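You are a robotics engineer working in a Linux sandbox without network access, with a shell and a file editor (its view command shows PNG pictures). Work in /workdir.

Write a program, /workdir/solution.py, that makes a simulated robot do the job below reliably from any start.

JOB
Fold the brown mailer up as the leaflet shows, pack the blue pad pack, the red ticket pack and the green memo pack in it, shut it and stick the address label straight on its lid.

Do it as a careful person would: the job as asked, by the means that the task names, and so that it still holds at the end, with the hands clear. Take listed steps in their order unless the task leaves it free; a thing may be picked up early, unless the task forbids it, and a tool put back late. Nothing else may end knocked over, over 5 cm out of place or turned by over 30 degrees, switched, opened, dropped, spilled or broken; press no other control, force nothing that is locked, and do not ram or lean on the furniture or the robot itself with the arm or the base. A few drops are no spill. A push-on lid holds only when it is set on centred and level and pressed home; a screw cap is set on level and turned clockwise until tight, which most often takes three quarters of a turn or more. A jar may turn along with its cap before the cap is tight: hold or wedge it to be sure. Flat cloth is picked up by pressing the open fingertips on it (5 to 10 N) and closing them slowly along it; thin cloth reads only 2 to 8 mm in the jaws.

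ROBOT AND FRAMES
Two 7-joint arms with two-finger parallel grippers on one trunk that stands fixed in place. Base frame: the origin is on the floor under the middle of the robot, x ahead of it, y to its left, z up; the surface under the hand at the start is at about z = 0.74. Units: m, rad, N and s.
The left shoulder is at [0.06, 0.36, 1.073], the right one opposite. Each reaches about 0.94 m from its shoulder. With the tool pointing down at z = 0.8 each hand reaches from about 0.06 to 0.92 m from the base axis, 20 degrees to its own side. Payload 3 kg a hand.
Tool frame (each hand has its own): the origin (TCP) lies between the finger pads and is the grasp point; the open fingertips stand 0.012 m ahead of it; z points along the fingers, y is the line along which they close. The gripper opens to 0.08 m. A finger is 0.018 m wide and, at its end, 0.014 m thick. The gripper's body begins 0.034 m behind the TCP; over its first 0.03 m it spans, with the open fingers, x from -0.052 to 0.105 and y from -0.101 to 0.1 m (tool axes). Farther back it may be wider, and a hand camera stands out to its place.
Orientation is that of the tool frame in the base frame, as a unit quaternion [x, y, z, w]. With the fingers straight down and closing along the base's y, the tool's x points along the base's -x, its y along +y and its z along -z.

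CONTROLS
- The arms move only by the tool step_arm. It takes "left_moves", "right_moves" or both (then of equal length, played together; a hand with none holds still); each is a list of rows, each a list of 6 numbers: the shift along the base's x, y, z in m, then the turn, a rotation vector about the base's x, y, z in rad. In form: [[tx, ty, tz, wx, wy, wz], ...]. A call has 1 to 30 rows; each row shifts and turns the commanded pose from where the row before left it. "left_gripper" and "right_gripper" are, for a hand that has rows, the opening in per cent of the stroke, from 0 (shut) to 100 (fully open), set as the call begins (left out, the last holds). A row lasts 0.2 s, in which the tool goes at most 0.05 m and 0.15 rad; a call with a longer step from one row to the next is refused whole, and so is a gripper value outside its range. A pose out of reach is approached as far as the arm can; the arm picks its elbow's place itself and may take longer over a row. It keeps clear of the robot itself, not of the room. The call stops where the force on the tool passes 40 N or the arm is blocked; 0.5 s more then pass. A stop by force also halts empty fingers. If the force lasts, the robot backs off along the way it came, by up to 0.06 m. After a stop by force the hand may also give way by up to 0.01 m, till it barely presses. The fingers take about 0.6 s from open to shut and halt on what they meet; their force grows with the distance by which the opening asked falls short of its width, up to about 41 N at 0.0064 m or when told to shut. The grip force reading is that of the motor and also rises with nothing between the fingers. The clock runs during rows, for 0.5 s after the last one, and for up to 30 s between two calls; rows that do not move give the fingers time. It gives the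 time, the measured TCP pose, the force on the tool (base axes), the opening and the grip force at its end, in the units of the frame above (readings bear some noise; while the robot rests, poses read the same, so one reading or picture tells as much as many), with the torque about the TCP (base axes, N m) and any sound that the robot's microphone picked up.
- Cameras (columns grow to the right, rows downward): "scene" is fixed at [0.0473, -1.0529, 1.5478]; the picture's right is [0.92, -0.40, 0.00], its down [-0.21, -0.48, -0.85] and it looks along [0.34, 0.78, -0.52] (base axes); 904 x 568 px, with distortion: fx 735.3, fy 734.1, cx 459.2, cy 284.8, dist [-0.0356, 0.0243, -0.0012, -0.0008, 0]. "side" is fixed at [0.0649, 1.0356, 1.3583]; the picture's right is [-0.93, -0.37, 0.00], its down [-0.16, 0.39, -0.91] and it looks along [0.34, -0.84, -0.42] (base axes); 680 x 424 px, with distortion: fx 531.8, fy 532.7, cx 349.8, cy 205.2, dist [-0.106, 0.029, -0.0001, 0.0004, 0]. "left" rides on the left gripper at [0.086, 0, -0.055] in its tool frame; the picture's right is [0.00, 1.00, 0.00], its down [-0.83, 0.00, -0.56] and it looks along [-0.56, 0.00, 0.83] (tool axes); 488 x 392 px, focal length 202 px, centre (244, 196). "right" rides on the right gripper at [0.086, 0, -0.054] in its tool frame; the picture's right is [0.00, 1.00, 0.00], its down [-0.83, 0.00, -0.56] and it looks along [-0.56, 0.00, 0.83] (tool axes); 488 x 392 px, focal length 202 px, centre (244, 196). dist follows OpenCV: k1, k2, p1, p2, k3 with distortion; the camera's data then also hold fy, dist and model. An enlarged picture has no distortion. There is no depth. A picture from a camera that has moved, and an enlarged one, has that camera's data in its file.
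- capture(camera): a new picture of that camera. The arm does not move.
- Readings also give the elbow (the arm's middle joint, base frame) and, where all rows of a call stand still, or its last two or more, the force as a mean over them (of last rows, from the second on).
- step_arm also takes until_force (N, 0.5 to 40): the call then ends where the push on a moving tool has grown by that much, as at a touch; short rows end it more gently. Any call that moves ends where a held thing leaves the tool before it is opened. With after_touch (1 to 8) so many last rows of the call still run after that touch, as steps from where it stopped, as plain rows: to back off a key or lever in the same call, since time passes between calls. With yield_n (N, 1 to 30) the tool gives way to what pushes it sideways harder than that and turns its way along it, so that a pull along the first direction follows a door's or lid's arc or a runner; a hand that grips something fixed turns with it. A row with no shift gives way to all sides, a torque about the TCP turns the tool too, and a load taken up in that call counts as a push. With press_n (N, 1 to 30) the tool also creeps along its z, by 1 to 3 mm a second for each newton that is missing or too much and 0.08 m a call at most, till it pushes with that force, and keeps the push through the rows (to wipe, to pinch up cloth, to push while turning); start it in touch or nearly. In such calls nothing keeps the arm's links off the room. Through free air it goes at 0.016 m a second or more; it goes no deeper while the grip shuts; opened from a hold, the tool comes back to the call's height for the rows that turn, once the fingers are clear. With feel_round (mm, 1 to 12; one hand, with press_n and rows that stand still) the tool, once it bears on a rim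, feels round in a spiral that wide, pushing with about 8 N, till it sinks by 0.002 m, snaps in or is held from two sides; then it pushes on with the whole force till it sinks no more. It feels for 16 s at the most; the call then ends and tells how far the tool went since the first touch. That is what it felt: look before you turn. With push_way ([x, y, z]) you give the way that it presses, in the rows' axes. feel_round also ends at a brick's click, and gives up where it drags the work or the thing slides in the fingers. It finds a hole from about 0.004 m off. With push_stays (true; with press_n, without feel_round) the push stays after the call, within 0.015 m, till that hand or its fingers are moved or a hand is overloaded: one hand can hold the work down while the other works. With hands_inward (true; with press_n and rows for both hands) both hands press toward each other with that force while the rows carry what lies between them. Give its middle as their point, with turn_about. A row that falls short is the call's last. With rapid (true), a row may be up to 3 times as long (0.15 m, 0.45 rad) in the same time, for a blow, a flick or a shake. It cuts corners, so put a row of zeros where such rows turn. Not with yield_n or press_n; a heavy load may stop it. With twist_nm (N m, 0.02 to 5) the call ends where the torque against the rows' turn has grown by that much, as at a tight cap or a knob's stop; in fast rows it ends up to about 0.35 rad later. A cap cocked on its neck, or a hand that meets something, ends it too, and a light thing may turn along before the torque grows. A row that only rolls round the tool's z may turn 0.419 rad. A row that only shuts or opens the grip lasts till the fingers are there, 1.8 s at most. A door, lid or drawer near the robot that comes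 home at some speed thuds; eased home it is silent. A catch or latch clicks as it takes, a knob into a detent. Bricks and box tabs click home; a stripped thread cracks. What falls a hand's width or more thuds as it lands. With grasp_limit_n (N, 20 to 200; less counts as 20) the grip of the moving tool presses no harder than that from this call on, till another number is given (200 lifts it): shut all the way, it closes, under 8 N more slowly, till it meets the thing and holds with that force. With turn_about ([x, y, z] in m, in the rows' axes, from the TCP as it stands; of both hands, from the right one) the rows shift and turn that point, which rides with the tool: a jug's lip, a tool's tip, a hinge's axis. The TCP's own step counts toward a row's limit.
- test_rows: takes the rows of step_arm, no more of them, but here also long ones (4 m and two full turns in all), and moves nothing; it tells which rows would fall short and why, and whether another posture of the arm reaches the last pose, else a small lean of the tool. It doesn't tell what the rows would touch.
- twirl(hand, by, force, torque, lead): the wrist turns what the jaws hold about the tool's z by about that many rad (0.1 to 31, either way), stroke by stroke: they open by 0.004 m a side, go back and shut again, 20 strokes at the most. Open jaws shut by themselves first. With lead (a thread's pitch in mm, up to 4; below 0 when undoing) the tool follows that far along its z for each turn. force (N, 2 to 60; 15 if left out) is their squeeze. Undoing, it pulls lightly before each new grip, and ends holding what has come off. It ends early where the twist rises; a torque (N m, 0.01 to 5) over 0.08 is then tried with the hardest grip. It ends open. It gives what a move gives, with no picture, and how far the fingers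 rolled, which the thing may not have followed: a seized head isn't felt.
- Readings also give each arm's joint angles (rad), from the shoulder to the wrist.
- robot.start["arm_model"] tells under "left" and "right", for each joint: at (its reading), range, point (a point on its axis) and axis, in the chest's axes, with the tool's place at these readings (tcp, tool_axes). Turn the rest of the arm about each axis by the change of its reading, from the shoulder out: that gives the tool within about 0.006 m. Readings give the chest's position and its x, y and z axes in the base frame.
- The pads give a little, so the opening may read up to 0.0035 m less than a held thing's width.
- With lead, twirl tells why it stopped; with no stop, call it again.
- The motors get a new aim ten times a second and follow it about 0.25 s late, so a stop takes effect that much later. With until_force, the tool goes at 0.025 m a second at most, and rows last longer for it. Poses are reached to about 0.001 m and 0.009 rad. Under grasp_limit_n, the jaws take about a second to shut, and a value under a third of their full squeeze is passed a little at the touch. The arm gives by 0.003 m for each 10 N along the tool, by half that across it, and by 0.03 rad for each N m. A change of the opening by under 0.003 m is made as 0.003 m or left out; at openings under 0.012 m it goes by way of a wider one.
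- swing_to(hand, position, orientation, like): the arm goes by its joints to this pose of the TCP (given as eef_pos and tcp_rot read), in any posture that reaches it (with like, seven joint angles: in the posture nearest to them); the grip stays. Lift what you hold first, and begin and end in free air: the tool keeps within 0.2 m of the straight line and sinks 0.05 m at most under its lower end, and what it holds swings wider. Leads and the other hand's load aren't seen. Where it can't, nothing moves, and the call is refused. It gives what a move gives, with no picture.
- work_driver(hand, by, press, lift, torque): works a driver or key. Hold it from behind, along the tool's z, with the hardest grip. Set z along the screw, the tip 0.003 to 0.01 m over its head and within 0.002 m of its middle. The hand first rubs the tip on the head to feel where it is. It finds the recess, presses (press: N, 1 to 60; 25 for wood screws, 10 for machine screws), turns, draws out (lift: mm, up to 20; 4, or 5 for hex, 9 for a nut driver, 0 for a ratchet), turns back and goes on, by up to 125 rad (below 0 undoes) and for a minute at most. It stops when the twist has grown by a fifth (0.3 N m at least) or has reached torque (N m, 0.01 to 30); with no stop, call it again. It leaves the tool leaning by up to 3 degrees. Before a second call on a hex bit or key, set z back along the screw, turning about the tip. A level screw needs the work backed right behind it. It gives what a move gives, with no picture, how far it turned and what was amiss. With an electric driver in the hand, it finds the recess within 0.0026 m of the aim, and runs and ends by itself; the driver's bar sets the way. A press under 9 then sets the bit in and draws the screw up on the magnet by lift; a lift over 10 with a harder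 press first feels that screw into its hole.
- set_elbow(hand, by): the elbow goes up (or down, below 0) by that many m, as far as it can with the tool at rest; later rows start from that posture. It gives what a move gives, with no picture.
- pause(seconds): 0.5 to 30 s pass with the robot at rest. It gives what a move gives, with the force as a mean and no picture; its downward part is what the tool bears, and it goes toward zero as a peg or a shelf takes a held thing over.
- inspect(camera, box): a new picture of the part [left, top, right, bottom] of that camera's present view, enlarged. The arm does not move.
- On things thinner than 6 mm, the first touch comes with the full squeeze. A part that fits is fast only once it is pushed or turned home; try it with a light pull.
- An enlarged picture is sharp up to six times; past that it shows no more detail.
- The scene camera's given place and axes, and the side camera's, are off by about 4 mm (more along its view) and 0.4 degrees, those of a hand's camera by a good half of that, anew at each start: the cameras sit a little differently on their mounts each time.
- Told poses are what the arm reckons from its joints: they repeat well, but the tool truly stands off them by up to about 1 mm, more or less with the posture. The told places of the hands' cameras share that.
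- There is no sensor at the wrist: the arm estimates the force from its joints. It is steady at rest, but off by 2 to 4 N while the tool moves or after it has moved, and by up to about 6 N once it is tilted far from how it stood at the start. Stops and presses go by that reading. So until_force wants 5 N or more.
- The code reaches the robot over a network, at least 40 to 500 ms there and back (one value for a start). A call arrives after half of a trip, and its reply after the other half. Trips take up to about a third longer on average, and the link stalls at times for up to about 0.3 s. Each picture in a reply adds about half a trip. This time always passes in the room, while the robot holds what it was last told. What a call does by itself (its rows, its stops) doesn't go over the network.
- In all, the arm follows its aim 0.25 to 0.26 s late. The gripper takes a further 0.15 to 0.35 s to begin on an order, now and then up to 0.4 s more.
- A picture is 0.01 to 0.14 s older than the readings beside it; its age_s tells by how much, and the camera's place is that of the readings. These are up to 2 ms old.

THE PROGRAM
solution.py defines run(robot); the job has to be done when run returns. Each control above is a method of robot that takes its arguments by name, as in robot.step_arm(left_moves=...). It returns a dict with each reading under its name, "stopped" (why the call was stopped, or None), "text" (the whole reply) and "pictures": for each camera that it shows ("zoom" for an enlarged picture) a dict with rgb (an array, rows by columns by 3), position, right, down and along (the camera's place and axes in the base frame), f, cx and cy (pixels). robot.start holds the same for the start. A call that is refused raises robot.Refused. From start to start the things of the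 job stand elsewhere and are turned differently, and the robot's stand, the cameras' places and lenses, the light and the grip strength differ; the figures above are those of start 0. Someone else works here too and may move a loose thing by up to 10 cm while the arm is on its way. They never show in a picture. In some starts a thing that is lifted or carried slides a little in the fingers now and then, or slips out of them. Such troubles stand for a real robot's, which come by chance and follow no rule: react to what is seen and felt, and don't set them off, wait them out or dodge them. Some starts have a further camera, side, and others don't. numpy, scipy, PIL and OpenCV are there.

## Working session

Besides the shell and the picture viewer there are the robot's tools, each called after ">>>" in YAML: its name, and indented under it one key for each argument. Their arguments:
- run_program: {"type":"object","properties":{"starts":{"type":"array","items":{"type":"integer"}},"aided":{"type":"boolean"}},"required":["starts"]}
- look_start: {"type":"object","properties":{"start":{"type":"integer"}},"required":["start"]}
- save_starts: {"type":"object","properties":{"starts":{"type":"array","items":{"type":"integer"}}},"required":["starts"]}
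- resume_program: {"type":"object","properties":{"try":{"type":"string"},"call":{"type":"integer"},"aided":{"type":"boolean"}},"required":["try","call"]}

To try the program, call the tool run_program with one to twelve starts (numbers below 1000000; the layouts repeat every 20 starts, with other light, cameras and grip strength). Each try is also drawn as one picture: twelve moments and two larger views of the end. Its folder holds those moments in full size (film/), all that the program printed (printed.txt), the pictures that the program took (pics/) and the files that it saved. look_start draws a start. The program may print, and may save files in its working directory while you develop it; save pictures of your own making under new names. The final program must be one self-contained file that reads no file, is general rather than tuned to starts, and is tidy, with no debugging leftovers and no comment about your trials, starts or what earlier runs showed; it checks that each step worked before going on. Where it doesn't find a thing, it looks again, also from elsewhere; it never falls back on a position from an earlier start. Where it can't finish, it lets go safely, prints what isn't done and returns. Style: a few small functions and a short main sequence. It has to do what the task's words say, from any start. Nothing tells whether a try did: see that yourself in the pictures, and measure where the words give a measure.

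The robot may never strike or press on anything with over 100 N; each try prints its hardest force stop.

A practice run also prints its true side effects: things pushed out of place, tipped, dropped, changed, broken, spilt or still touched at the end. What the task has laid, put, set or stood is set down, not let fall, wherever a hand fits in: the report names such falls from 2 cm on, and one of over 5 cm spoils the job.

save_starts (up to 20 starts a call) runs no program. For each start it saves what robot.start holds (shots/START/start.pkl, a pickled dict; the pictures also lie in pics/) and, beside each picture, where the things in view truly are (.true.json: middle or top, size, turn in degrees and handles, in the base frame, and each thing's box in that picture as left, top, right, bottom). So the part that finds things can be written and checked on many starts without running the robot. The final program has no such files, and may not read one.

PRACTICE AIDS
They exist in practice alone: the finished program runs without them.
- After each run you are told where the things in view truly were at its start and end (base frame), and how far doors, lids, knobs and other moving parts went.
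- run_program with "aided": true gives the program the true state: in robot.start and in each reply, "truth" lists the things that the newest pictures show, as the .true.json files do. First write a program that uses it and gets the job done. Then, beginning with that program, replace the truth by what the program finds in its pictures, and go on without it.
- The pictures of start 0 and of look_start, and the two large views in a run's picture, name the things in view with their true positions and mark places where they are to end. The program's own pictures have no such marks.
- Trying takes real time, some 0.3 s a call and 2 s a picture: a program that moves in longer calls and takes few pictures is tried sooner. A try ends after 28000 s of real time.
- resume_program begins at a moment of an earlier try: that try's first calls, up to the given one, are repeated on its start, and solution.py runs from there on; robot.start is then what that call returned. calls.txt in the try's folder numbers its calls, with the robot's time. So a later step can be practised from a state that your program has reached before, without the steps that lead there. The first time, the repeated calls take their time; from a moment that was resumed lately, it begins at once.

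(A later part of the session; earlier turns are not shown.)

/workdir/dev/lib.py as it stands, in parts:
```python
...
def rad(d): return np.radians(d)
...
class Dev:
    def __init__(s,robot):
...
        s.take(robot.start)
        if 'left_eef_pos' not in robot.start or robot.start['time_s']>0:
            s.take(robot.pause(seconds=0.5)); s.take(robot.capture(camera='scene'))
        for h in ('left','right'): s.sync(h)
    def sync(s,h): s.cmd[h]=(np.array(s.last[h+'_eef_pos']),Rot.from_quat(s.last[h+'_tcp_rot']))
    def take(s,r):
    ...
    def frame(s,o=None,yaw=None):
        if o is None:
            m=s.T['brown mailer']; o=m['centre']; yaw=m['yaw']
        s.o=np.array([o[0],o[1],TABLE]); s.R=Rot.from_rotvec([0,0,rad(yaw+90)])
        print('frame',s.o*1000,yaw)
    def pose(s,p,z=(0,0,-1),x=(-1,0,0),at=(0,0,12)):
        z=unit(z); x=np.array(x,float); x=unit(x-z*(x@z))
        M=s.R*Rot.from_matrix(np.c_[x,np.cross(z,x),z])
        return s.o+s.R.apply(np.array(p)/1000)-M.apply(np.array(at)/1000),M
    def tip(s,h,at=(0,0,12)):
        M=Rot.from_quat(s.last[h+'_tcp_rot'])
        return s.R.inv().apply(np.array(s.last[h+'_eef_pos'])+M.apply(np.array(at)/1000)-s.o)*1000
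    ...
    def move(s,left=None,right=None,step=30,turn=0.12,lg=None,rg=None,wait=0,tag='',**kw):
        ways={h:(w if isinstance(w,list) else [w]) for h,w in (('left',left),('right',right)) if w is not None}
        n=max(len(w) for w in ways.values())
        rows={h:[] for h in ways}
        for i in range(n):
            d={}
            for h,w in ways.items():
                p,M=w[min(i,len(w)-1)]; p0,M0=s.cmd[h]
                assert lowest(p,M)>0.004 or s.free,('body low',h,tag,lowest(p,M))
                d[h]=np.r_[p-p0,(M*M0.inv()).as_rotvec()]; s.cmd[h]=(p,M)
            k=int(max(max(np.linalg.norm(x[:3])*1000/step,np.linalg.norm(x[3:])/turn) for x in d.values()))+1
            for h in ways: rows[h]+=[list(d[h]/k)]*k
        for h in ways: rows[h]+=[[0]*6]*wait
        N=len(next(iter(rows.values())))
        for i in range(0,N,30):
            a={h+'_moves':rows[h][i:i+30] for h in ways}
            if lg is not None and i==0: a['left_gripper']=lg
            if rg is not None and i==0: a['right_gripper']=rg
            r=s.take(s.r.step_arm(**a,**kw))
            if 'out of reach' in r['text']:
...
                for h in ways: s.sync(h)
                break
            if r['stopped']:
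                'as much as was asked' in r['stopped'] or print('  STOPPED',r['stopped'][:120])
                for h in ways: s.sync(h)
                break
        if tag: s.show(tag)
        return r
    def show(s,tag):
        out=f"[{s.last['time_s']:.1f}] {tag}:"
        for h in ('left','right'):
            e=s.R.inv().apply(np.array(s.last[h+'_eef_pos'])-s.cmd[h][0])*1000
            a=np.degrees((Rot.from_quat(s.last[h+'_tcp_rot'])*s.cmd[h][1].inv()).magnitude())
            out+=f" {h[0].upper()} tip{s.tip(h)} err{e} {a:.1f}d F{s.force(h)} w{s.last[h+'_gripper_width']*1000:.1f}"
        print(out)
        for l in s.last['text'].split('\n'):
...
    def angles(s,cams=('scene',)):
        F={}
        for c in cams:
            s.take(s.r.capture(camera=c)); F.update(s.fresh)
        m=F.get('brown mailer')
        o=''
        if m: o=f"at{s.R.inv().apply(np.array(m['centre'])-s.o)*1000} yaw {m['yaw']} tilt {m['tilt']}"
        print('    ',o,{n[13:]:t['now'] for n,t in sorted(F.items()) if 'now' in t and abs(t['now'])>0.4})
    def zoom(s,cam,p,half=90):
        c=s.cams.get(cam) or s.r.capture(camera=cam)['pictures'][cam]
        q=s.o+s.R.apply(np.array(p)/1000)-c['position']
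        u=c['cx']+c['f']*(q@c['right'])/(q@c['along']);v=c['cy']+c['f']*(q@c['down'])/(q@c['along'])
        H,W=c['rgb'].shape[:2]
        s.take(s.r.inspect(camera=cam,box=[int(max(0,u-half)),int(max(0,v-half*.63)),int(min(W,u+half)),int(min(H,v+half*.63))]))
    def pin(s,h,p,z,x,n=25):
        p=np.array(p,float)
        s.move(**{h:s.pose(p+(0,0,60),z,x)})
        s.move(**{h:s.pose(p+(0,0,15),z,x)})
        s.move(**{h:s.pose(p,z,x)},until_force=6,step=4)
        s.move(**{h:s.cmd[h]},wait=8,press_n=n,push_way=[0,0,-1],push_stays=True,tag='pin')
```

```bash
cd /workdir; cat > dev/e1.py <<'EOF'
def run(robot):
    d=Dev(robot); d.frame()
    P=d.pose
    d.move(left=P((0,150,200),x=(0,1,0)),right=P((-20,-250,200),x=(0,-1,0)),lg=0,rg=0)
    def probe(u,v,tag):
        d.move(right=P((u,v,20),x=(0,-1,0)))
        d.move(right=P((u,v,8),x=(0,-1,0)),step=10)
        d.move(right=P((u,v,-4),x=(0,-1,0)),step=4,until_force=6)
        print(tag,d.tip('right'))
        d.move(right=P((u,v,20),x=(0,-1,0)))
    probe(114+13.5,-120-9,'ear corner')
    probe(140-13.5,-140,'none')
    probe(207+13.5,-120-9,'wing far corner')
    probe(100,-110,'ear')
    d.pin('left',(-25,55,0),(0,-0.45,-1),(0,1,0),28)
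    def e(a): return np.array([np.cos(rad(a)),np.sin(rad(a))])
    def pt(a,b,s): return np.array([83.2,1.5])+71.1*e(a)+6.7*e((a+b)/2)+s*e(b)
    def F(c): return P((27,-c[0],c[1]),(0,0,-1),(0,-1,0),at=(0,0,3))
    def edge(a,b,pre): return F(pt(a,b,69-pre)+(9,7.5))
    def face(a,b,s): return F(pt(a,b,s)+13*e(b-90))
    d.move(right=F((248,40)))
    d.move(right=F((248,16)),step=8)
    d.move(right=F((248,5)),step=4,until_force=6,tag='down')
    h=d.tip('right')[2]+9
    d.move(right=F((235,h)),step=4,wait=2,tag='in')
    d.angles()
    for a,b in ((1,2),(2,5),(5,10),(10,20),(20,40),(30,60),(45,90)):
        d.move(right=edge(a,b,5+b/10),step=4,wait=2,tag=f'{a} {b}'); d.angles()
    for a,b,s in ((55,110,55),(70,135,45),(80,160,40),(90,185,40),(90,210,40),(90,235,40),(90,250,38),(90,260,36),(90,265,36),(90,270,36),(90,275,36),(90,280,36)):
        d.move(right=face(a,b,s),step=6,wait=2,tag=f'{a} {b}'); d.angles()
    d.zoom('scene',(0,-70,40))
    d.move(right=face(90,245,36),step=6,wait=2,tag=f'off'); d.angles()
    d.zoom('scene',(0,-70,40))
EOF
python3 - <<'EOF'
s=open('/workdir/dev/lib.py').read()
s=s.replace("    def show(s,tag):","    def show(s,tag,hands=('left','right')):").replace("for h in ('left','right'):\n            e=","for h in hands:\n            e=").replace("if tag: s.show(tag)","if tag: s.show(tag,ways)")
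open('/workdir/dev/lib.py','w').write(s)
EOF
cat dev/lib.py dev/e1.py > solution.py
```

```text
(no output)
```

>>> run_program:
  starts: [18]
  aided: true

```text
start 18: the program ran to its end; ended at 83 s after 68 calls; force stops 2, the hardest at 40 N; side effects: mailer is still touched; picture: runs/011_start18/film.png
truly, at the start (base frame, m): brown mailer middle [0.395, -0.028, 0.741], turned -95.0 degrees; blue pad pack middle [0.601, 0.227, 0.748], turned -161.0 degrees; brown mailer inside top [0.399, -0.029, 0.743], turned -95.0 degrees; red ticket pack middle [0.578, 0.139, 0.748], turned 178.0 degrees; green memo pack middle [0.365, 0.236, 0.748], turned -151.0 degrees; address label middle [0.562, -0.269, 0.816], turned -122.0 degrees; label feeder middle [0.606, -0.298, 0.777], turned -122.0 degrees; brown mailer right lid wing middle [0.558, -0.14, 0.741], turned to 0.0 degrees (shut 90.0, open 0.0); brown mailer right back ear middle [0.472, -0.138, 0.741], turned to 0.0 degrees (shut 90.0, open 0.0); brown mailer tuck flap middle [0.648, -0.049, 0.741], turned to -0.0 degrees (shut 90.0, open 0.0); brown mailer lid middle [0.567, -0.043, 0.741], turned to -0.0 degrees (shut 90.0, open 0.0); brown mailer left inner wall middle [0.411, 0.167, 0.741], turned to -0.0 degrees (shut 90.0, open 0.0); brown mailer back wall middle [0.482, -0.036, 0.741], turned to -0.0 degrees (shut 90.0, open 0.0); brown mailer left wall top middle [0.408, 0.129, 0.741], turned to -0.0 degrees (shut 90.0, open 0.0); brown mailer right wall top middle [0.382, -0.186, 0.741], turned to -0.0 degrees (shut 90.0, open 0.0); brown mailer right outer wall middle [0.385, -0.147, 0.741], turned to -0.0 degrees (shut 90.0, open 0.0)
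truly, at the end (base frame, m): brown mailer middle [0.396, -0.023, 0.741], turned -95.0 degrees; blue pad pack middle [0.601, 0.227, 0.748], turned -161.0 degrees; brown mailer inside top [0.4, -0.023, 0.743], turned -95.0 degrees; red ticket pack middle [0.578, 0.139, 0.748], turned 178.0 degrees; green memo pack middle [0.365, 0.239, 0.748], turned -151.0 degrees; address label middle [0.562, -0.269, 0.815], turned -122.0 degrees; brown mailer left outer wall middle [0.406, 0.096, 0.742], turned to 0.0 degrees (shut 90.0, open 0.0); brown mailer left front ear middle [0.319, 0.087, 0.742], turned to 0.0 degrees (shut 90.0, open 0.0); brown mailer right outer wall middle [0.387, -0.141, 0.742], turned to 0.5 degrees (shut 90.0, open 0.0); brown mailer front wall middle [0.31, -0.016, 0.742], turned to 0.0 degrees (shut 90.0, open 0.0); brown mailer right back ear middle [0.473, -0.132, 0.742], turned to 0.0 degrees (shut 90.0, open 0.0); brown mailer back wall middle [0.483, -0.03, 0.741], turned to -0.0 degrees (shut 90.0, open 0.0); brown mailer left wall top middle [0.409, 0.135, 0.742], turned to -0.0 degrees (shut 90.0, open 0.0); brown mailer right wall top middle [0.384, -0.18, 0.742], turned to 0.0 degrees (shut 90.0, open 0.0); brown mailer left back ear middle [0.49, 0.073, 0.742], turned to 0.0 degrees (shut 90.0, open 0.0); brown mailer right front ear middle [0.303, -0.118, 0.742], turned to 0.0 degrees (shut 90.0, open 0.0)
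truly, parts that move: brown mailer right lid wing turns from 90 (shut) to 0 (open) degrees: 0 at the start, 0 to 0 on the way, 0 at the end; brown mailer right back ear turns from 90 (shut) to 0 (open) degrees: 0 at the start, 0 to 0 on the way, 0 at the end; brown mailer tuck flap turns from 90 (shut) to 0 (open) degrees: -0 at the start, -0 to -0 on the way, -0 at the end; brown mailer lid turns from 90 (shut) to 0 (open) degrees: -0 at the start, -0 to -0 on the way, 0 at the end; brown mailer left inner wall turns from 90 (shut) to 0 (open) degrees: -0 at the start, -0 to -0 on the way, -0 at the end; brown mailer back wall turns from 90 (shut) to 0 (open) degrees: -0 at the start, -0 to -0 on the way, -0 at the end; brown mailer left wall top turns from 90 (shut) to 0 (open) degrees: -0 at the start, -0 to -0 on the way, -0 at the end; brown mailer right wall top turns from 90 (shut) to 0 (open) degrees: -0 at the start, -0 to -0 on the way, 0 at the end
.8] err[-0.4  0.4 -1.1] 0.3d F[-0.5 -1.5  1.1] w0.0
     at[0.6 5.1 1. ] yaw -95.0 tilt 0 {'right outer wall': 0.5}
[64.5] 80 160: R tip[ 26.6 -58.6  93.8] err[-0.4  0.6 -0.4] 0.3d F[-0.1 -0.9  1.3] w0.0
     at[0.6 5.1 1. ] yaw -95.0 tilt 0 {'right outer wall': 0.5}
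  SHORT ['right hand out of reach, approached as far as the arm can: row 2 (row 2: the arm would meet the other arm; short by 0.005 m and 0.0 rad)']
[66.0] 90 185: R tip[ 26.5 -54.2  89.6] err[0. 0. 0.] 0.0d F[-0.4 -0.8  1.4] w0.0
     at[0.6 5.1 2. ] yaw -95.0 tilt 0 {'right outer wall': 0.5}
  SHORT ['right hand out of reach, approached as far as the arm can: row 1 (row 1: the arm would meet the other arm; short by 0.005 m and 0.0 rad)']
[67.2] 90 210: R tip[ 26.6 -54.2  89.7] err[0. 0. 0.] 0.0d F[-0.5 -0.8  1.4] w0.0
     at[0.6 5.1 2. ] yaw -95.0 tilt 0 {'right outer wall': 0.5}
  SHORT ['right hand out of reach, approached as far as the arm can: row 1 (row 1: the arm would meet the other arm; short by 0.005 m and 0.0 rad)']
[68.6] 90 235: R tip[ 26.2 -53.3  88.9] err[0. 0. 0.] 0.0d F[-0.5 -0.4 -0.1] w0.0
     at[0.6 5.1 2. ] yaw -95.0 tilt 0 {'right outer wall': 0.5}
  SHORT ['right hand out of reach, approached as far as the arm can: row 2 (row 2: the arm would meet the other arm; short by 0.004 m and 0.0 rad)']
[70.0] 90 250: R tip[ 27.1 -53.2  81.5] err[0. 0. 0.] 0.0d F[ 0.3 -1.7 -0.5] w0.0
     at[0.6 5.1 1. ] yaw -95.0 tilt 0 {'right outer wall': 0.5}
[73.3] 90 260: R tip[ 27.  -57.7  31.2] err[ 0.  -0.3  0.2] 0.3d F[-0.3 -1.7  1.4] w0.0
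     at[0.6 5.1 1. ] yaw -95.0 tilt 0 {'right outer wall': 0.5}
[74.9] 90 265: R tip[ 27.5 -60.7  29.6] err[ 0.5 -0.3  0.4] 0.3d F[-0.9 -0.7  1.4] w0.0
     at[0.6 5.1 1. ] yaw -95.0 tilt 0 {'right outer wall': 0.5}
[76.6] 90 270: R tip[ 27.6 -64.2  28.2] err[ 0.6 -0.7  0.6] 0.3d F[-0.6 -1.7  0.6] w0.0
     at[0.6 5.1 1. ] yaw -95.0 tilt 0 {'right outer wall': 0.5}
[78.3] 90 275: R tip[ 27.  -66.7  26.9] err[ 0.  -0.1  0.6] 0.3d F[-0.  -1.1  0.8] w0.0
     at[0.6 5.1 1. ] yaw -95.0 tilt 0 {'right outer wall': 0.5}
[79.9] 90 280: R tip[ 27.1 -70.3  25.8] err[ 0.1 -0.4  0.5] 0.3d F[-0.1 -0.1  1.1] w0.0
     at[0.6 5.1 1. ] yaw -95.0 tilt 0 {'right outer wall': 0.5}
  SHORT ['right hand out of reach, approached as far as the arm can: row 4 (row 4: the arm would meet the other arm; short by 0.003 m and 0.0 rad)']
[82.1] off: R tip[ 26.6 -52.5  36.7] err[0. 0. 0.] 0.0d F[-1.4 -2.4  0.3] w0.0
     at[0.6 5.1 1. ] yaw -95.0 tilt 0 {'right outer wall': 0.5}
```

```bash
cd /workdir; cat $(ls -d runs/* | tail -1)/printed.txt | head -26
```

```text
frame [395. -28. 740.] -95.0
ear corner [ 126.7 -129.5    0.2]
  STOPPED stopped in row 4 (right hand): the force on the tool passed its limit at 40 N (the readings are from after the stop); th
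none [ 127.3 -139.4    0.6]
wing far corner [ 220.6 -130.    12.4]
ear [  99.4 -109.2    3.3]
[31.9] pin: L tip[-26.5  55.5   6.4] err[-0.1 -0.  -0.5] 0.4d F[-5.   0.9 29.2] w0.0
  STOPPED stopped in row 3 (right hand): the force on the tool passed its limit at 40 N (the readings are from after the stop); th
[36.7] down: R tip[  27.9 -248.4    0.3] err[0. 0. 0.] 0.0d F[-1.  -1.2  0.2] w0.0
[38.7] in: R tip[  27.  -235.1    0.4] err[-0.  -0.1  0.1] 0.2d F[ 0.3 -3.7  1.2] w0.0
     at[0.6 4.1 2. ] yaw -95.0 tilt 0 {}
[40.3] 1 2: R tip[  26.9 -233.1    3.2] err[-0.2  0.6 -0.4] 0.4d F[-0.4 -1.4  0.8] w0.0
     at[0.5 6.1 2. ] yaw -95.0 tilt 0 {'right outer wall': 0.6}
[42.1] 2 5: R tip[  26.6 -233.5    7.7] err[-0.5 -0.3 -0.7] 0.3d F[-0.6  0.   0.7] w0.0
     at[0.6 5.1 1. ] yaw -95.0 tilt 0 {'right outer wall': 0.5}
[44.2] 5 10: R tip[  27.  -231.4   17.8] err[-0.   0.4 -0.2] 0.3d F[-0.8 -1.1  1.1] w0.0
     at[0.6 5.1 1. ] yaw -95.0 tilt 0 {'right outer wall': 0.5}
[46.6] 10 20: R tip[  26.4 -227.3   35.4] err[-0.6 -0.3  0.1] 0.3d F[-1.6 -1.1 -0.1] w0.0
     at[0.6 5.1 1. ] yaw -95.0 tilt 0 {'right outer wall': 0.5}
[49.9] 20 40: R tip[  27.  -210.4   66. ] err[-0.1  0.4 -0.2] 0.3d F[-0.4 -1.5 -0.1] w0.0
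     at[0.6 5.1 1. ] yaw -95.0 tilt 0 {'right outer wall': 0.5}
[53.1] 30 60: R tip[  26.9 -187.5   89.9] err[-0.2  0.  -0.6] 0.3d F[ 0.4 -0.6 -0.4] w0.0
     at[0.6 5.1 1. ] yaw -95.0 tilt 0 {'right outer wall': 0.5}
[57.0] 45 90: R tip[  26.7 -145.4  110.7] err[-0.3 -0.3 -0.8] 0.3d F[-1.  -1.6  0.2] w0.0
     at[0.6 5.1 1. ] yaw -95.0 tilt 0 {'right outer wall': 0.5}
[59.5] 55 110: R tip[  27.1 -118.6  113.3] err[ 0.  -0.3 -0.2] 0.3d F[-1.  -2.1 -0.2] w0.0
```

```bash
cd /workdir
python3 - <<'EOF'
s=open('/workdir/dev/e1.py').read()
s=s[:s.index("    def probe")]+s[s.index("    d.pin("):]
s=s.replace("d.pin('left',(-25,55,0),(0,-0.45,-1),(0,1,0),28)","d.pin('left',(-25,60,0),(0,-0.53,-1),(0,1,0),28)")
s=s.replace("    d.move(right=F((248,16)),step=8)\n    d.move(right=F((248,5)),step=4,until_force=6,tag='down')\n    h=d.tip('right')[2]+9\n","    d.move(right=F((248,13)),step=8)\n    h=9.3\n    d.move(right=F((248,h)),step=1,tag='down')\n")
s=s.replace("def F(c): return P((27,-c[0],c[1]),(0,0,-1),(0,-1,0),at=(0,0,3))","def F(c): return P((27,-c[0],c[1]),(0,0.45*np.clip((c[1]-20)/60,0,1) if c[0]>60 and c[1]>60 or c[0]>150 else 0.45*np.clip((c[1]-45)/40,0,1),-1),(0,-1,0),at=(0,0,3))")
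open('/workdir/dev/e1.py','w').write(s)
s=open('/workdir/dev/lib.py').read()
s=s.replace("s.move(**{h:s.pose(p+(0,0,15),z,x)})\n        s.move(**{h:s.pose(p,z,x)},until_force=6,step=4)","s.move(**{h:s.pose(p+(0,0,12),z,x)})\n        s.move(**{h:s.pose(p,z,x)},until_force=6,step=2)")
open('/workdir/dev/lib.py','w').write(s)
EOF
cat dev/lib.py dev/e1.py > solution.py
```

```text
(no output)
```

>>> run_program:
  starts: [10]
  aided: true

```text
start 10: the program ran to its end; ended at 55 s after 52 calls; force stops 0; side effects: mailer is still touched; picture: runs/012_start10/film.png
truly, at the start (base frame, m): brown mailer middle [0.527, -0.008, 0.741], turned -105.0 degrees; blue pad pack middle [0.729, 0.252, 0.748], turned 151.0 degrees; brown mailer inside top [0.531, -0.009, 0.743], turned -105.0 degrees; red ticket pack middle [0.733, 0.136, 0.748], turned 30.0 degrees; green memo pack middle [0.49, 0.24, 0.748], turned 83.0 degrees; address label middle [0.643, -0.294, 0.816], turned -89.0 degrees; brown mailer left inner wall middle [0.577, 0.181, 0.741], turned to -0.0 degrees (shut 90.0, open 0.0); brown mailer left wall top middle [0.567, 0.144, 0.741], turned to -0.0 degrees (shut 90.0, open 0.0); label feeder middle [0.696, -0.293, 0.777], turned -89.0 degrees; brown mailer right back ear middle [0.583, -0.13, 0.741], turned to 0.0 degrees (shut 90.0, open 0.0); brown mailer right lid wing middle [0.667, -0.147, 0.741], turned to 0.0 degrees (shut 90.0, open 0.0); brown mailer right wall top middle [0.486, -0.161, 0.741], turned to -0.0 degrees (shut 90.0, open 0.0); brown mailer left outer wall middle [0.557, 0.107, 0.741], turned to -0.0 degrees (shut 90.0, open 0.0); brown mailer right inner wall middle [0.477, -0.198, 0.741],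 turned to -0.0 degrees (shut 90.0, open 0.0); brown mailer right outer wall middle [0.496, -0.123, 0.741], turned to -0.0 degrees (shut 90.0, open 0.0); brown mailer left front ear middle [0.47, 0.113, 0.741], turned to -0.0 degrees (shut 90.0, open 0.0)
truly, at the end (base frame, m): brown mailer middle [0.528, -0.008, 0.741], turned -105.0 degrees; blue pad pack middle [0.729, 0.252, 0.748], turned 151.0 degrees; brown mailer inside top [0.532, -0.009, 0.743], turned -105.0 degrees; red ticket pack middle [0.733, 0.136, 0.748], turned 30.0 degrees; green memo pack middle [0.49, 0.24, 0.748], turned 83.0 degrees; address label middle [0.643, -0.294, 0.816], turned -89.0 degrees; brown mailer left outer wall middle [0.559, 0.107, 0.742], turned to 0.0 degrees (shut 90.0, open 0.0); brown mailer left front ear middle [0.472, 0.113, 0.742], turned to 0.0 degrees (shut 90.0, open 0.0); brown mailer right outer wall middle [0.497, -0.123, 0.742], turned to 0.0 degrees (shut 90.0, open 0.0); brown mailer front wall middle [0.444, 0.015, 0.742], turned to 0.0 degrees (shut 90.0, open 0.0); brown mailer back wall middle [0.612, -0.031, 0.742], turned to -0.0 degrees (shut 90.0, open 0.0); brown mailer right back ear middle [0.584, -0.129, 0.742], turned to 0.0 degrees (shut 90.0, open 0.0); brown mailer left wall top middle [0.569, 0.144, 0.742], turned to -0.0 degrees (shut 90.0, open 0.0); brown mailer left back ear middle [0.637, 0.069, 0.742], turned to 0.0 degrees (shut 90.0, open 0.0); brown mailer right wall top middle [0.487, -0.16, 0.742], turned to 0.9 degrees (shut 90.0, open 0.0); brown mailer right front ear middle [0.419, -0.085, 0.742], turned to 0.0 degrees (shut 90.0, open 0.0)
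truly, parts that move: brown mailer left inner wall turns from 90 (shut) to 0 (open) degrees: -0 at the start, -0 to -0 on the way, -0 at the end; brown mailer left wall top turns from 90 (shut) to 0 (open) degrees: -0 at the start, -0 to -0 on the way, -0 at the end; brown mailer right back ear turns from 90 (shut) to 0 (open) degrees: 0 at the start, 0 to 0 on the way, 0 at the end; brown mailer right lid wing turns from 90 (shut) to 0 (open) degrees: 0 at the start, 0 to 0 on the way, 0 at the end; brown mailer right wall top turns from 90 (shut) to 0 (open) degrees: -0 at the start, -0 to 0.9 on the way, 0.9 at the end; brown mailer left outer wall turns from 90 (shut) to 0 (open) degrees: -0 at the start, -0 to -0 on the way, 0 at the end; brown mailer right inner wall turns from 90 (shut) to 0 (open) degrees: -0 at the start, -0 to 1 on the way, 1 at the end; brown mailer right outer wall turns from 90 (shut) to 0 (open) degrees: -0 at the start, -0 to 2.3 on the way, 0 at the end
9}
[26.5] 20 40: R tip[  26.2 -207.7   66.8] err[-0.8 -0.4 -0.1] 0.2d F[ 1.3  0.6 -0.6] w0.0
     at[1.  0.3 1. ] yaw -105.0 tilt 0 {'right inner wall': 1.0, 'right wall top': 0.9}
[29.3] 30 60: R tip[  26.1 -183.2   90.8] err[-0.9  0.6 -0.6] 0.2d F[-1.3  1.4 -0.5] w0.0
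     at[1.  0.3 1. ] yaw -105.0 tilt 0 {'right inner wall': 1.0, 'right wall top': 0.9}
[32.8] 45 90: R tip[  25.8 -141.9  112. ] err[-1.2 -0.6 -0.3] 0.2d F[-0.8  0.8 -0.9] w0.0
     at[1.  0.3 1. ] yaw -105.0 tilt 0 {'right inner wall': 1.0, 'right wall top': 0.9}
[34.9] 55 110: R tip[  26.1 -114.2  113.4] err[-0.9  0.4 -0.8] 0.2d F[-1.   0.8 -1.1] w0.0
     at[1.  0.3 1. ] yaw -105.0 tilt 0 {'right wall top': 0.9}
[37.1] 70 135: R tip[ 25.8 -79.4 107.4] err[-1.2  0.4 -0.2] 0.2d F[ 0.2  0.6 -1.7] w0.0
     at[1.  0.3 1. ] yaw -105.0 tilt 0 {'right wall top': 0.9}
[39.2] 80 160: R tip[ 26.5 -55.5  94.8] err[-0.6 -0.1 -0.2] 0.2d F[-0.9  1.3 -0.9] w0.0
     at[1.  0.3 1. ] yaw -105.0 tilt 0 {'right wall top': 0.9}
[41.3] 90 185: R tip[ 25.9 -33.4  77.9] err[-1.1  0.2 -0.4] 0.2d F[-1.   1.  -0.6] w0.0
     at[1.  0.3 1. ] yaw -105.0 tilt 0 {'right wall top': 0.9}
[43.2] 90 210: R tip[ 26.6 -33.7  58.5] err[-0.4  0.3 -0. ] 0.2d F[-1.1  0.6  1.4] w0.0
     at[1.  0.3 1. ] yaw -105.0 tilt 0 {'right wall top': 0.9}
[45.0] 90 235: R tip[ 26.2 -42.7  39.9] err[-0.8  0.1 -0.4] 0.3d F[-1.1 -0.1  0.8] w0.0
     at[1.  0.3 1. ] yaw -105.0 tilt 0 {'right wall top': 0.9}
[46.5] 90 250: R tip[ 26.4 -51.3  32.9] err[-0.6 -0.  -0.6] 0.4d F[-0.8  0.1  1.3] w0.0
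     at[1.  0.3 1. ] yaw -105.0 tilt 0 {'right wall top': 0.9}
[48.0] 90 260: R tip[ 26.  -57.1  31. ] err[-1.   0.3  0. ] 0.4d F[-0.2  0.3  2.2] w0.0
     at[1.  0.3 1. ] yaw -105.0 tilt 0 {'right wall top': 0.9}
[49.2] 90 265: R tip[ 26.4 -59.5  29. ] err[-0.6  0.8 -0.2] 0.4d F[-0.6  0.6  1.9] w0.0
     at[1.  0.3 1. ] yaw -105.0 tilt 0 {'right wall top': 0.9}
[50.5] 90 270: R tip[ 25.8 -62.7  27.2] err[-1.3  0.7 -0.4] 0.4d F[-1.3  0.9  0.8] w0.0
     at[1.  0.3 1. ] yaw -105.0 tilt 0 {'right wall top': 0.9}
[51.8] 90 275: R tip[ 26.2 -65.9  25.5] err[-0.8  0.7 -0.8] 0.4d F[-0.9  1.5  1.7] w0.0
     at[1.  0.3 1. ] yaw -105.0 tilt 0 {'right wall top': 0.9}
[53.1] 90 280: R tip[ 26.3 -69.7  24.9] err[-0.7  0.2 -0.4] 0.4d F[-0.7  2.   1.4] w0.0
     at[1.  0.3 1. ] yaw -105.0 tilt 0 {'right wall top': 0.9}
[55.2] off: R tip[ 26.3 -49.2  37.4] err[-0.7  0.2 -0.5] 0.2d F[-0.3  0.7  0.8] w0.0
     at[1.  0.3 1. ] yaw -105.0 tilt 0 {'right wall top': 0.9}
```

```bash
cd /workdir; cat $(ls -d runs/* | tail -1)/printed.txt | head -20
```

```text
frame [527.  -8. 740.] -105.0
[10.7] pin: L tip[-25.1  60.5   7.2] err[ 0.  -0.1 -0.4] 0.2d F[-8.1  0.3 26.9] w0.0
[15.3] down: R tip[  26.9 -247.8    0.9] err[-0.2  0.2  0.6] 0.4d F[-0.8  0.9  1.4] w0.0
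[17.1] in: R tip[  27.2 -239.1    0.6] err[ 0.2 -4.1  0.3] 0.5d F[ 1.1 -9.8  1.5] w0.0
     at[0. 0. 1.] yaw -105.0 tilt 0 {}
[18.4] 1 2: R tip[  26.8 -238.2    3.2] err[-0.2 -4.4 -0.4] 0.6d F[  1.6 -11.5   0.2] w0.0
     at[1.  0.3 1. ] yaw -105.0 tilt 0 {'right outer wall': 1.0}
[19.9] 2 5: R tip[  27.2 -238.     7.9] err[ 0.1 -4.8 -0.5] 0.6d F[  2.3 -11.5   0.3] w0.0
     at[1.  0.3 1. ] yaw -105.0 tilt 0 {'right inner wall': 0.6, 'right outer wall': 2.3, 'right wall top': 0.8}
[21.5] 5 10: R tip[  26.6 -230.9   18.8] err[-0.5  0.3  0.8] 0.3d F[-1.2 -0.  -0.1] w0.0
     at[1.  0.3 1. ] yaw -105.0 tilt 0 {'right inner wall': 1.0, 'right wall top': 0.9}
[23.6] 10 20: R tip[  26.8 -225.5   36. ] err[-0.2 -0.2  0.6] 0.4d F[-1.4  0.1  0. ] w0.0
     at[1.  0.3 1. ] yaw -105.0 tilt 0 {'right inner wall': 1.0, 'right wall top': 0.9}
[26.5] 20 40: R tip[  26.2 -207.7   66.8] err[-0.8 -0.4 -0.1] 0.2d F[ 1.3  0.6 -0.6] w0.0
     at[1.  0.3 1. ] yaw -105.0 tilt 0 {'right inner wall': 1.0, 'right wall top': 0.9}
[29.3] 30 60: R tip[  26.1 -183.2   90.8] err[-0.9  0.6 -0.6] 0.2d F[-1.3  1.4 -0.5] w0.0
     at[1.  0.3 1. ] yaw -105.0 tilt 0 {'right inner wall': 1.0, 'right wall top': 0.9}
[32.8] 45 90: R tip[  25.8 -141.9  112. ] err[-1.2 -0.6 -0.3] 0.2d F[-0.8  0.8 -0.9] w0.0
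     at[1.  0.3 1. ] yaw -105.0 tilt 0 {'right inner wall': 1.0, 'right wall top': 0.9}
[34.9] 55 110: R tip[  26.1 -114.2  113.4] err[-0.9  0.4 -0.8] 0.2d F[-1.   0.8 -1.1] w0.0
```

```bash
cd /workdir && ls && cat dev/lib.py && cat dev/e1.py && cat dev/tools.py
```

```text
dev
pics
runs
shots
solution.py
start0
import numpy as np, json, pickle
from scipy.spatial.transform import Rotation as Rot, Slerp
np.set_printoptions(precision=1,suppress=True,linewidth=200)
TABLE=0.74
def unit(v):
    v=np.array(v,float); return v/np.linalg.norm(v)
def rad(d): return np.radians(d)
BODY=np.array([(x,y,z) for x,y,z in [(sx*a,sy*b,c) for sx in(-1,1) for sy in(-1,1) for a,b,c in((14,96,-34),(20,102,-42),(30,104,-105))]]
  +[(-52,y,z) for y in(-25,25) for z in(-44,-84)]+[(x,y,z) for y in(-15,15) for x,z in((90,-47),(106,-66))])/1000
def lowest(p,M): return (p+M.apply(BODY))[:,2].min()-TABLE
class Dev:
    def __init__(s,robot):
        s.r=robot; s.free=False; s.cams={}; s.last=robot.start; s.T={}; s.cmd={}
        s.take(robot.start)
        if 'left_eef_pos' not in robot.start or robot.start['time_s']>0:
            s.take(robot.pause(seconds=0.5)); s.take(robot.capture(camera='scene'))
        for h in ('left','right'): s.sync(h)
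    def sync(s,h): s.cmd[h]=(np.array(s.last[h+'_eef_pos']),Rot.from_quat(s.last[h+'_tcp_rot']))
    def take(s,r):
        if 'left_eef_pos' in r: s.last=r
        s.cams.update(r.get('pictures') or {})
        s.fresh={t['name']:t for t in r.get('truth') or []}
        s.T.update(s.fresh)
        return r
    def frame(s,o=None,yaw=None):
        if o is None:
            m=s.T['brown mailer']; o=m['centre']; yaw=m['yaw']
        s.o=np.array([o[0],o[1],TABLE]); s.R=Rot.from_rotvec([0,0,rad(yaw+90)])
        print('frame',s.o*1000,yaw)
    def pose(s,p,z=(0,0,-1),x=(-1,0,0),at=(0,0,12)):
        z=unit(z); x=np.array(x,float); x=unit(x-z*(x@z))
        M=s.R*Rot.from_matrix(np.c_[x,np.cross(z,x),z])
        return s.o+s.R.apply(np.array(p)/1000)-M.apply(np.array(at)/1000),M
    def tip(s,h,at=(0,0,12)):
        M=Rot.from_quat(s.last[h+'_tcp_rot'])
        return s.R.inv().apply(np.array(s.last[h+'_eef_pos'])+M.apply(np.array(at)/1000)-s.o)*1000
    def force(s,h): return s.R.inv().apply(s.last[h+'_force'])
    def move(s,left=None,right=None,step=30,turn=0.12,lg=None,rg=None,wait=0,tag='',**kw):
        ways={h:(w if isinstance(w,list) else [w]) for h,w in (('left',left),('right',right)) if w is not None}
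        n=max(len(w) for w in ways.values())
        rows={h:[] for h in ways}
        for i in range(n):
            d={}
            for h,w in ways.items():
                p,M=w[min(i,len(w)-1)]; p0,M0=s.cmd[h]
                assert lowest(p,M)>0.004 or s.free,('body low',h,tag,lowest(p,M))
                d[h]=np.r_[p-p0,(M*M0.inv()).as_rotvec()]; s.cmd[h]=(p,M)
            k=int(max(max(np.linalg.norm(x[:3])*1000/step,np.linalg.norm(x[3:])/turn) for x in d.values()))+1
            for h in ways: rows[h]+=[list(d[h]/k)]*k
        for h in ways: rows[h]+=[[0]*6]*wait
        N=len(next(iter(rows.values())))
        for i in range(0,N,30):
            a={h+'_moves':rows[h][i:i+30] for h in ways}
            if lg is not None and i==0: a['left_gripper']=lg
            if rg is not None and i==0: a['right_gripper']=rg
            r=s.take(s.r.step_arm(**a,**kw))
            if 'out of reach' in r['text']:
                print('  SHORT',[l for l in r['text'].split('\n') if 'out of reach' in l])
                for h in ways: s.sync(h)
                break
            if r['stopped']:
                'as much as was asked' in r['stopped'] or print('  STOPPED',r['stopped'][:120])
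                for h in ways: s.sync(h)
                break
        if tag: s.show(tag,ways)
        return r
    def show(s,tag,hands=('left','right')):
        out=f"[{s.last['time_s']:.1f}] {tag}:"
        for h in hands:
            e=s.R.inv().apply(np.array(s.last[h+'_eef_pos'])-s.cmd[h][0])*1000
            a=np.degrees((Rot.from_quat(s.last[h+'_tcp_rot'])*s.cmd[h][1].inv()).magnitude())
            out+=f" {h[0].upper()} tip{s.tip(h)} err{e} {a:.1f}d F{s.force(h)} w{s.last[h+'_gripper_width']*1000:.1f}"
        print(out)
        for l in s.last['text'].split('\n'):
            if not l.startswith(('time_s','left_','right_','chest','left joints','right joints','stops so far','stopped in','left hand out','right hand out')): print('     ',l)
    def angles(s,cams=('scene',)):
        F={}
        for c in cams:
            s.take(s.r.capture(camera=c)); F.update(s.fresh)
        m=F.get('brown mailer')
        o=''
        if m: o=f"at{s.R.inv().apply(np.array(m['centre'])-s.o)*1000} yaw {m['yaw']} tilt {m['tilt']}"
        print('    ',o,{n[13:]:t['now'] for n,t in sorted(F.items()) if 'now' in t and abs(t['now'])>0.4})
    def zoom(s,cam,p,half=90):
        c=s.cams.get(cam) or s.r.capture(camera=cam)['pictures'][cam]
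        q=s.o+s.R.apply(np.array(p)/1000)-c['position']
        u=c['cx']+c['f']*(q@c['right'])/(q@c['along']);v=c['cy']+c['f']*(q@c['down'])/(q@c['along'])
        H,W=c['rgb'].shape[:2]
        s.take(s.r.inspect(camera=cam,box=[int(max(0,u-half)),int(max(0,v-half*.63)),int(min(W,u+half)),int(min(H,v+half*.63))]))
    def pin(s,h,p,z,x,n=25):
        p=np.array(p,float)
        s.move(**{h:s.pose(p+(0,0,60),z,x)})
        s.move(**{h:s.pose(p+(0,0,12),z,x)})
        s.move(**{h:s.pose(p,z,x)},until_force=6,step=2)
        s.move(**{h:s.cmd[h]},wait=8,press_n=n,push_way=[0,0,-1],push_stays=True,tag='pin')
def run(robot):
    d=Dev(robot); d.frame()
    P=d.pose
    d.move(left=P((0,150,200),x=(0,1,0)),right=P((-20,-250,200),x=(0,-1,0)),lg=0,rg=0)
    d.pin('left',(-25,60,0),(0,-0.53,-1),(0,1,0),28)
    def e(a): return np.array([np.cos(rad(a)),np.sin(rad(a))])
    def pt(a,b,s): return np.array([83.2,1.5])+71.1*e(a)+6.7*e((a+b)/2)+s*e(b)
    def F(c): return P((27,-c[0],c[1]),(0,0.45*np.clip((c[1]-20)/60,0,1) if c[0]>60 and c[1]>60 or c[0]>150 else 0.45*np.clip((c[1]-45)/40,0,1),-1),(0,-1,0),at=(0,0,3))
    def edge(a,b,pre): return F(pt(a,b,69-pre)+(9,7.5))
    def face(a,b,s): return F(pt(a,b,s)+13*e(b-90))
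    d.move(right=F((248,40)))
    d.move(right=F((248,13)),step=8)
    h=9.3
    d.move(right=F((248,h)),step=1,tag='down')
    d.move(right=F((235,h)),step=4,wait=2,tag='in')
    d.angles()
    for a,b in ((1,2),(2,5),(5,10),(10,20),(20,40),(30,60),(45,90)):
        d.move(right=edge(a,b,5+b/10),step=4,wait=2,tag=f'{a} {b}'); d.angles()
    for a,b,s in ((55,110,55),(70,135,45),(80,160,40),(90,185,40),(90,210,40),(90,235,40),(90,250,38),(90,260,36),(90,265,36),(90,270,36),(90,275,36),(90,280,36)):
        d.move(right=face(a,b,s),step=6,wait=2,tag=f'{a} {b}'); d.angles()
    d.zoom('scene',(0,-70,40))
    d.move(right=face(90,245,36),step=6,wait=2,tag=f'off'); d.angles()
    d.zoom('scene',(0,-70,40))
import cv2, json, numpy as np
def load(path):
    c=json.load(open(path.replace('.png','.json')))
    c={k:(np.array(v) if isinstance(v,list) else v) for k,v in c.items()}
    c['rgb']=cv2.imread(path)[:,:,::-1].copy()
    return c
def project(c,P):
    d=np.asarray(P,float)-c['position']
    z=d@c['along']; x=d@c['right']/z; y=d@c['down']/z
    if 'dist' in c:
        k1,k2,p1,p2,k3=c['dist']; r2=x*x+y*y; g=1+k1*r2+k2*r2*r2+k3*r2**3
        x,y=x*g+2*p1*x*y+p2*(r2+2*x*x), y*g+p1*(r2+2*y*y)+2*p2*x*y
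    return np.stack([c['cx']+c['f']*x,c['cy']+c.get('fy',c['f'])*y],-1)
def ortho(c,o,ang,ur,vr,z,res):
    u=np.arange(ur[1],ur[0],-res); v=np.arange(vr[1],vr[0],-res)
    U,V=np.meshgrid(u,v,indexing='ij')
    P=np.stack([o[0]+U*np.cos(ang)-V*np.sin(ang),o[1]+U*np.sin(ang)+V*np.cos(ang),U*0+z],-1)
    p=(project(c,P)-0.5).astype(np.float32)
    im=cv2.remap(c['rgb'],p[...,0],p[...,1],cv2.INTER_CUBIC)
    h,w=c['rgb'].shape[:2]
    ok=(p[...,0]>=0)&(p[...,0]<=w-1)&(p[...,1]>=0)&(p[...,1]<=h-1)
    return im,ok
```

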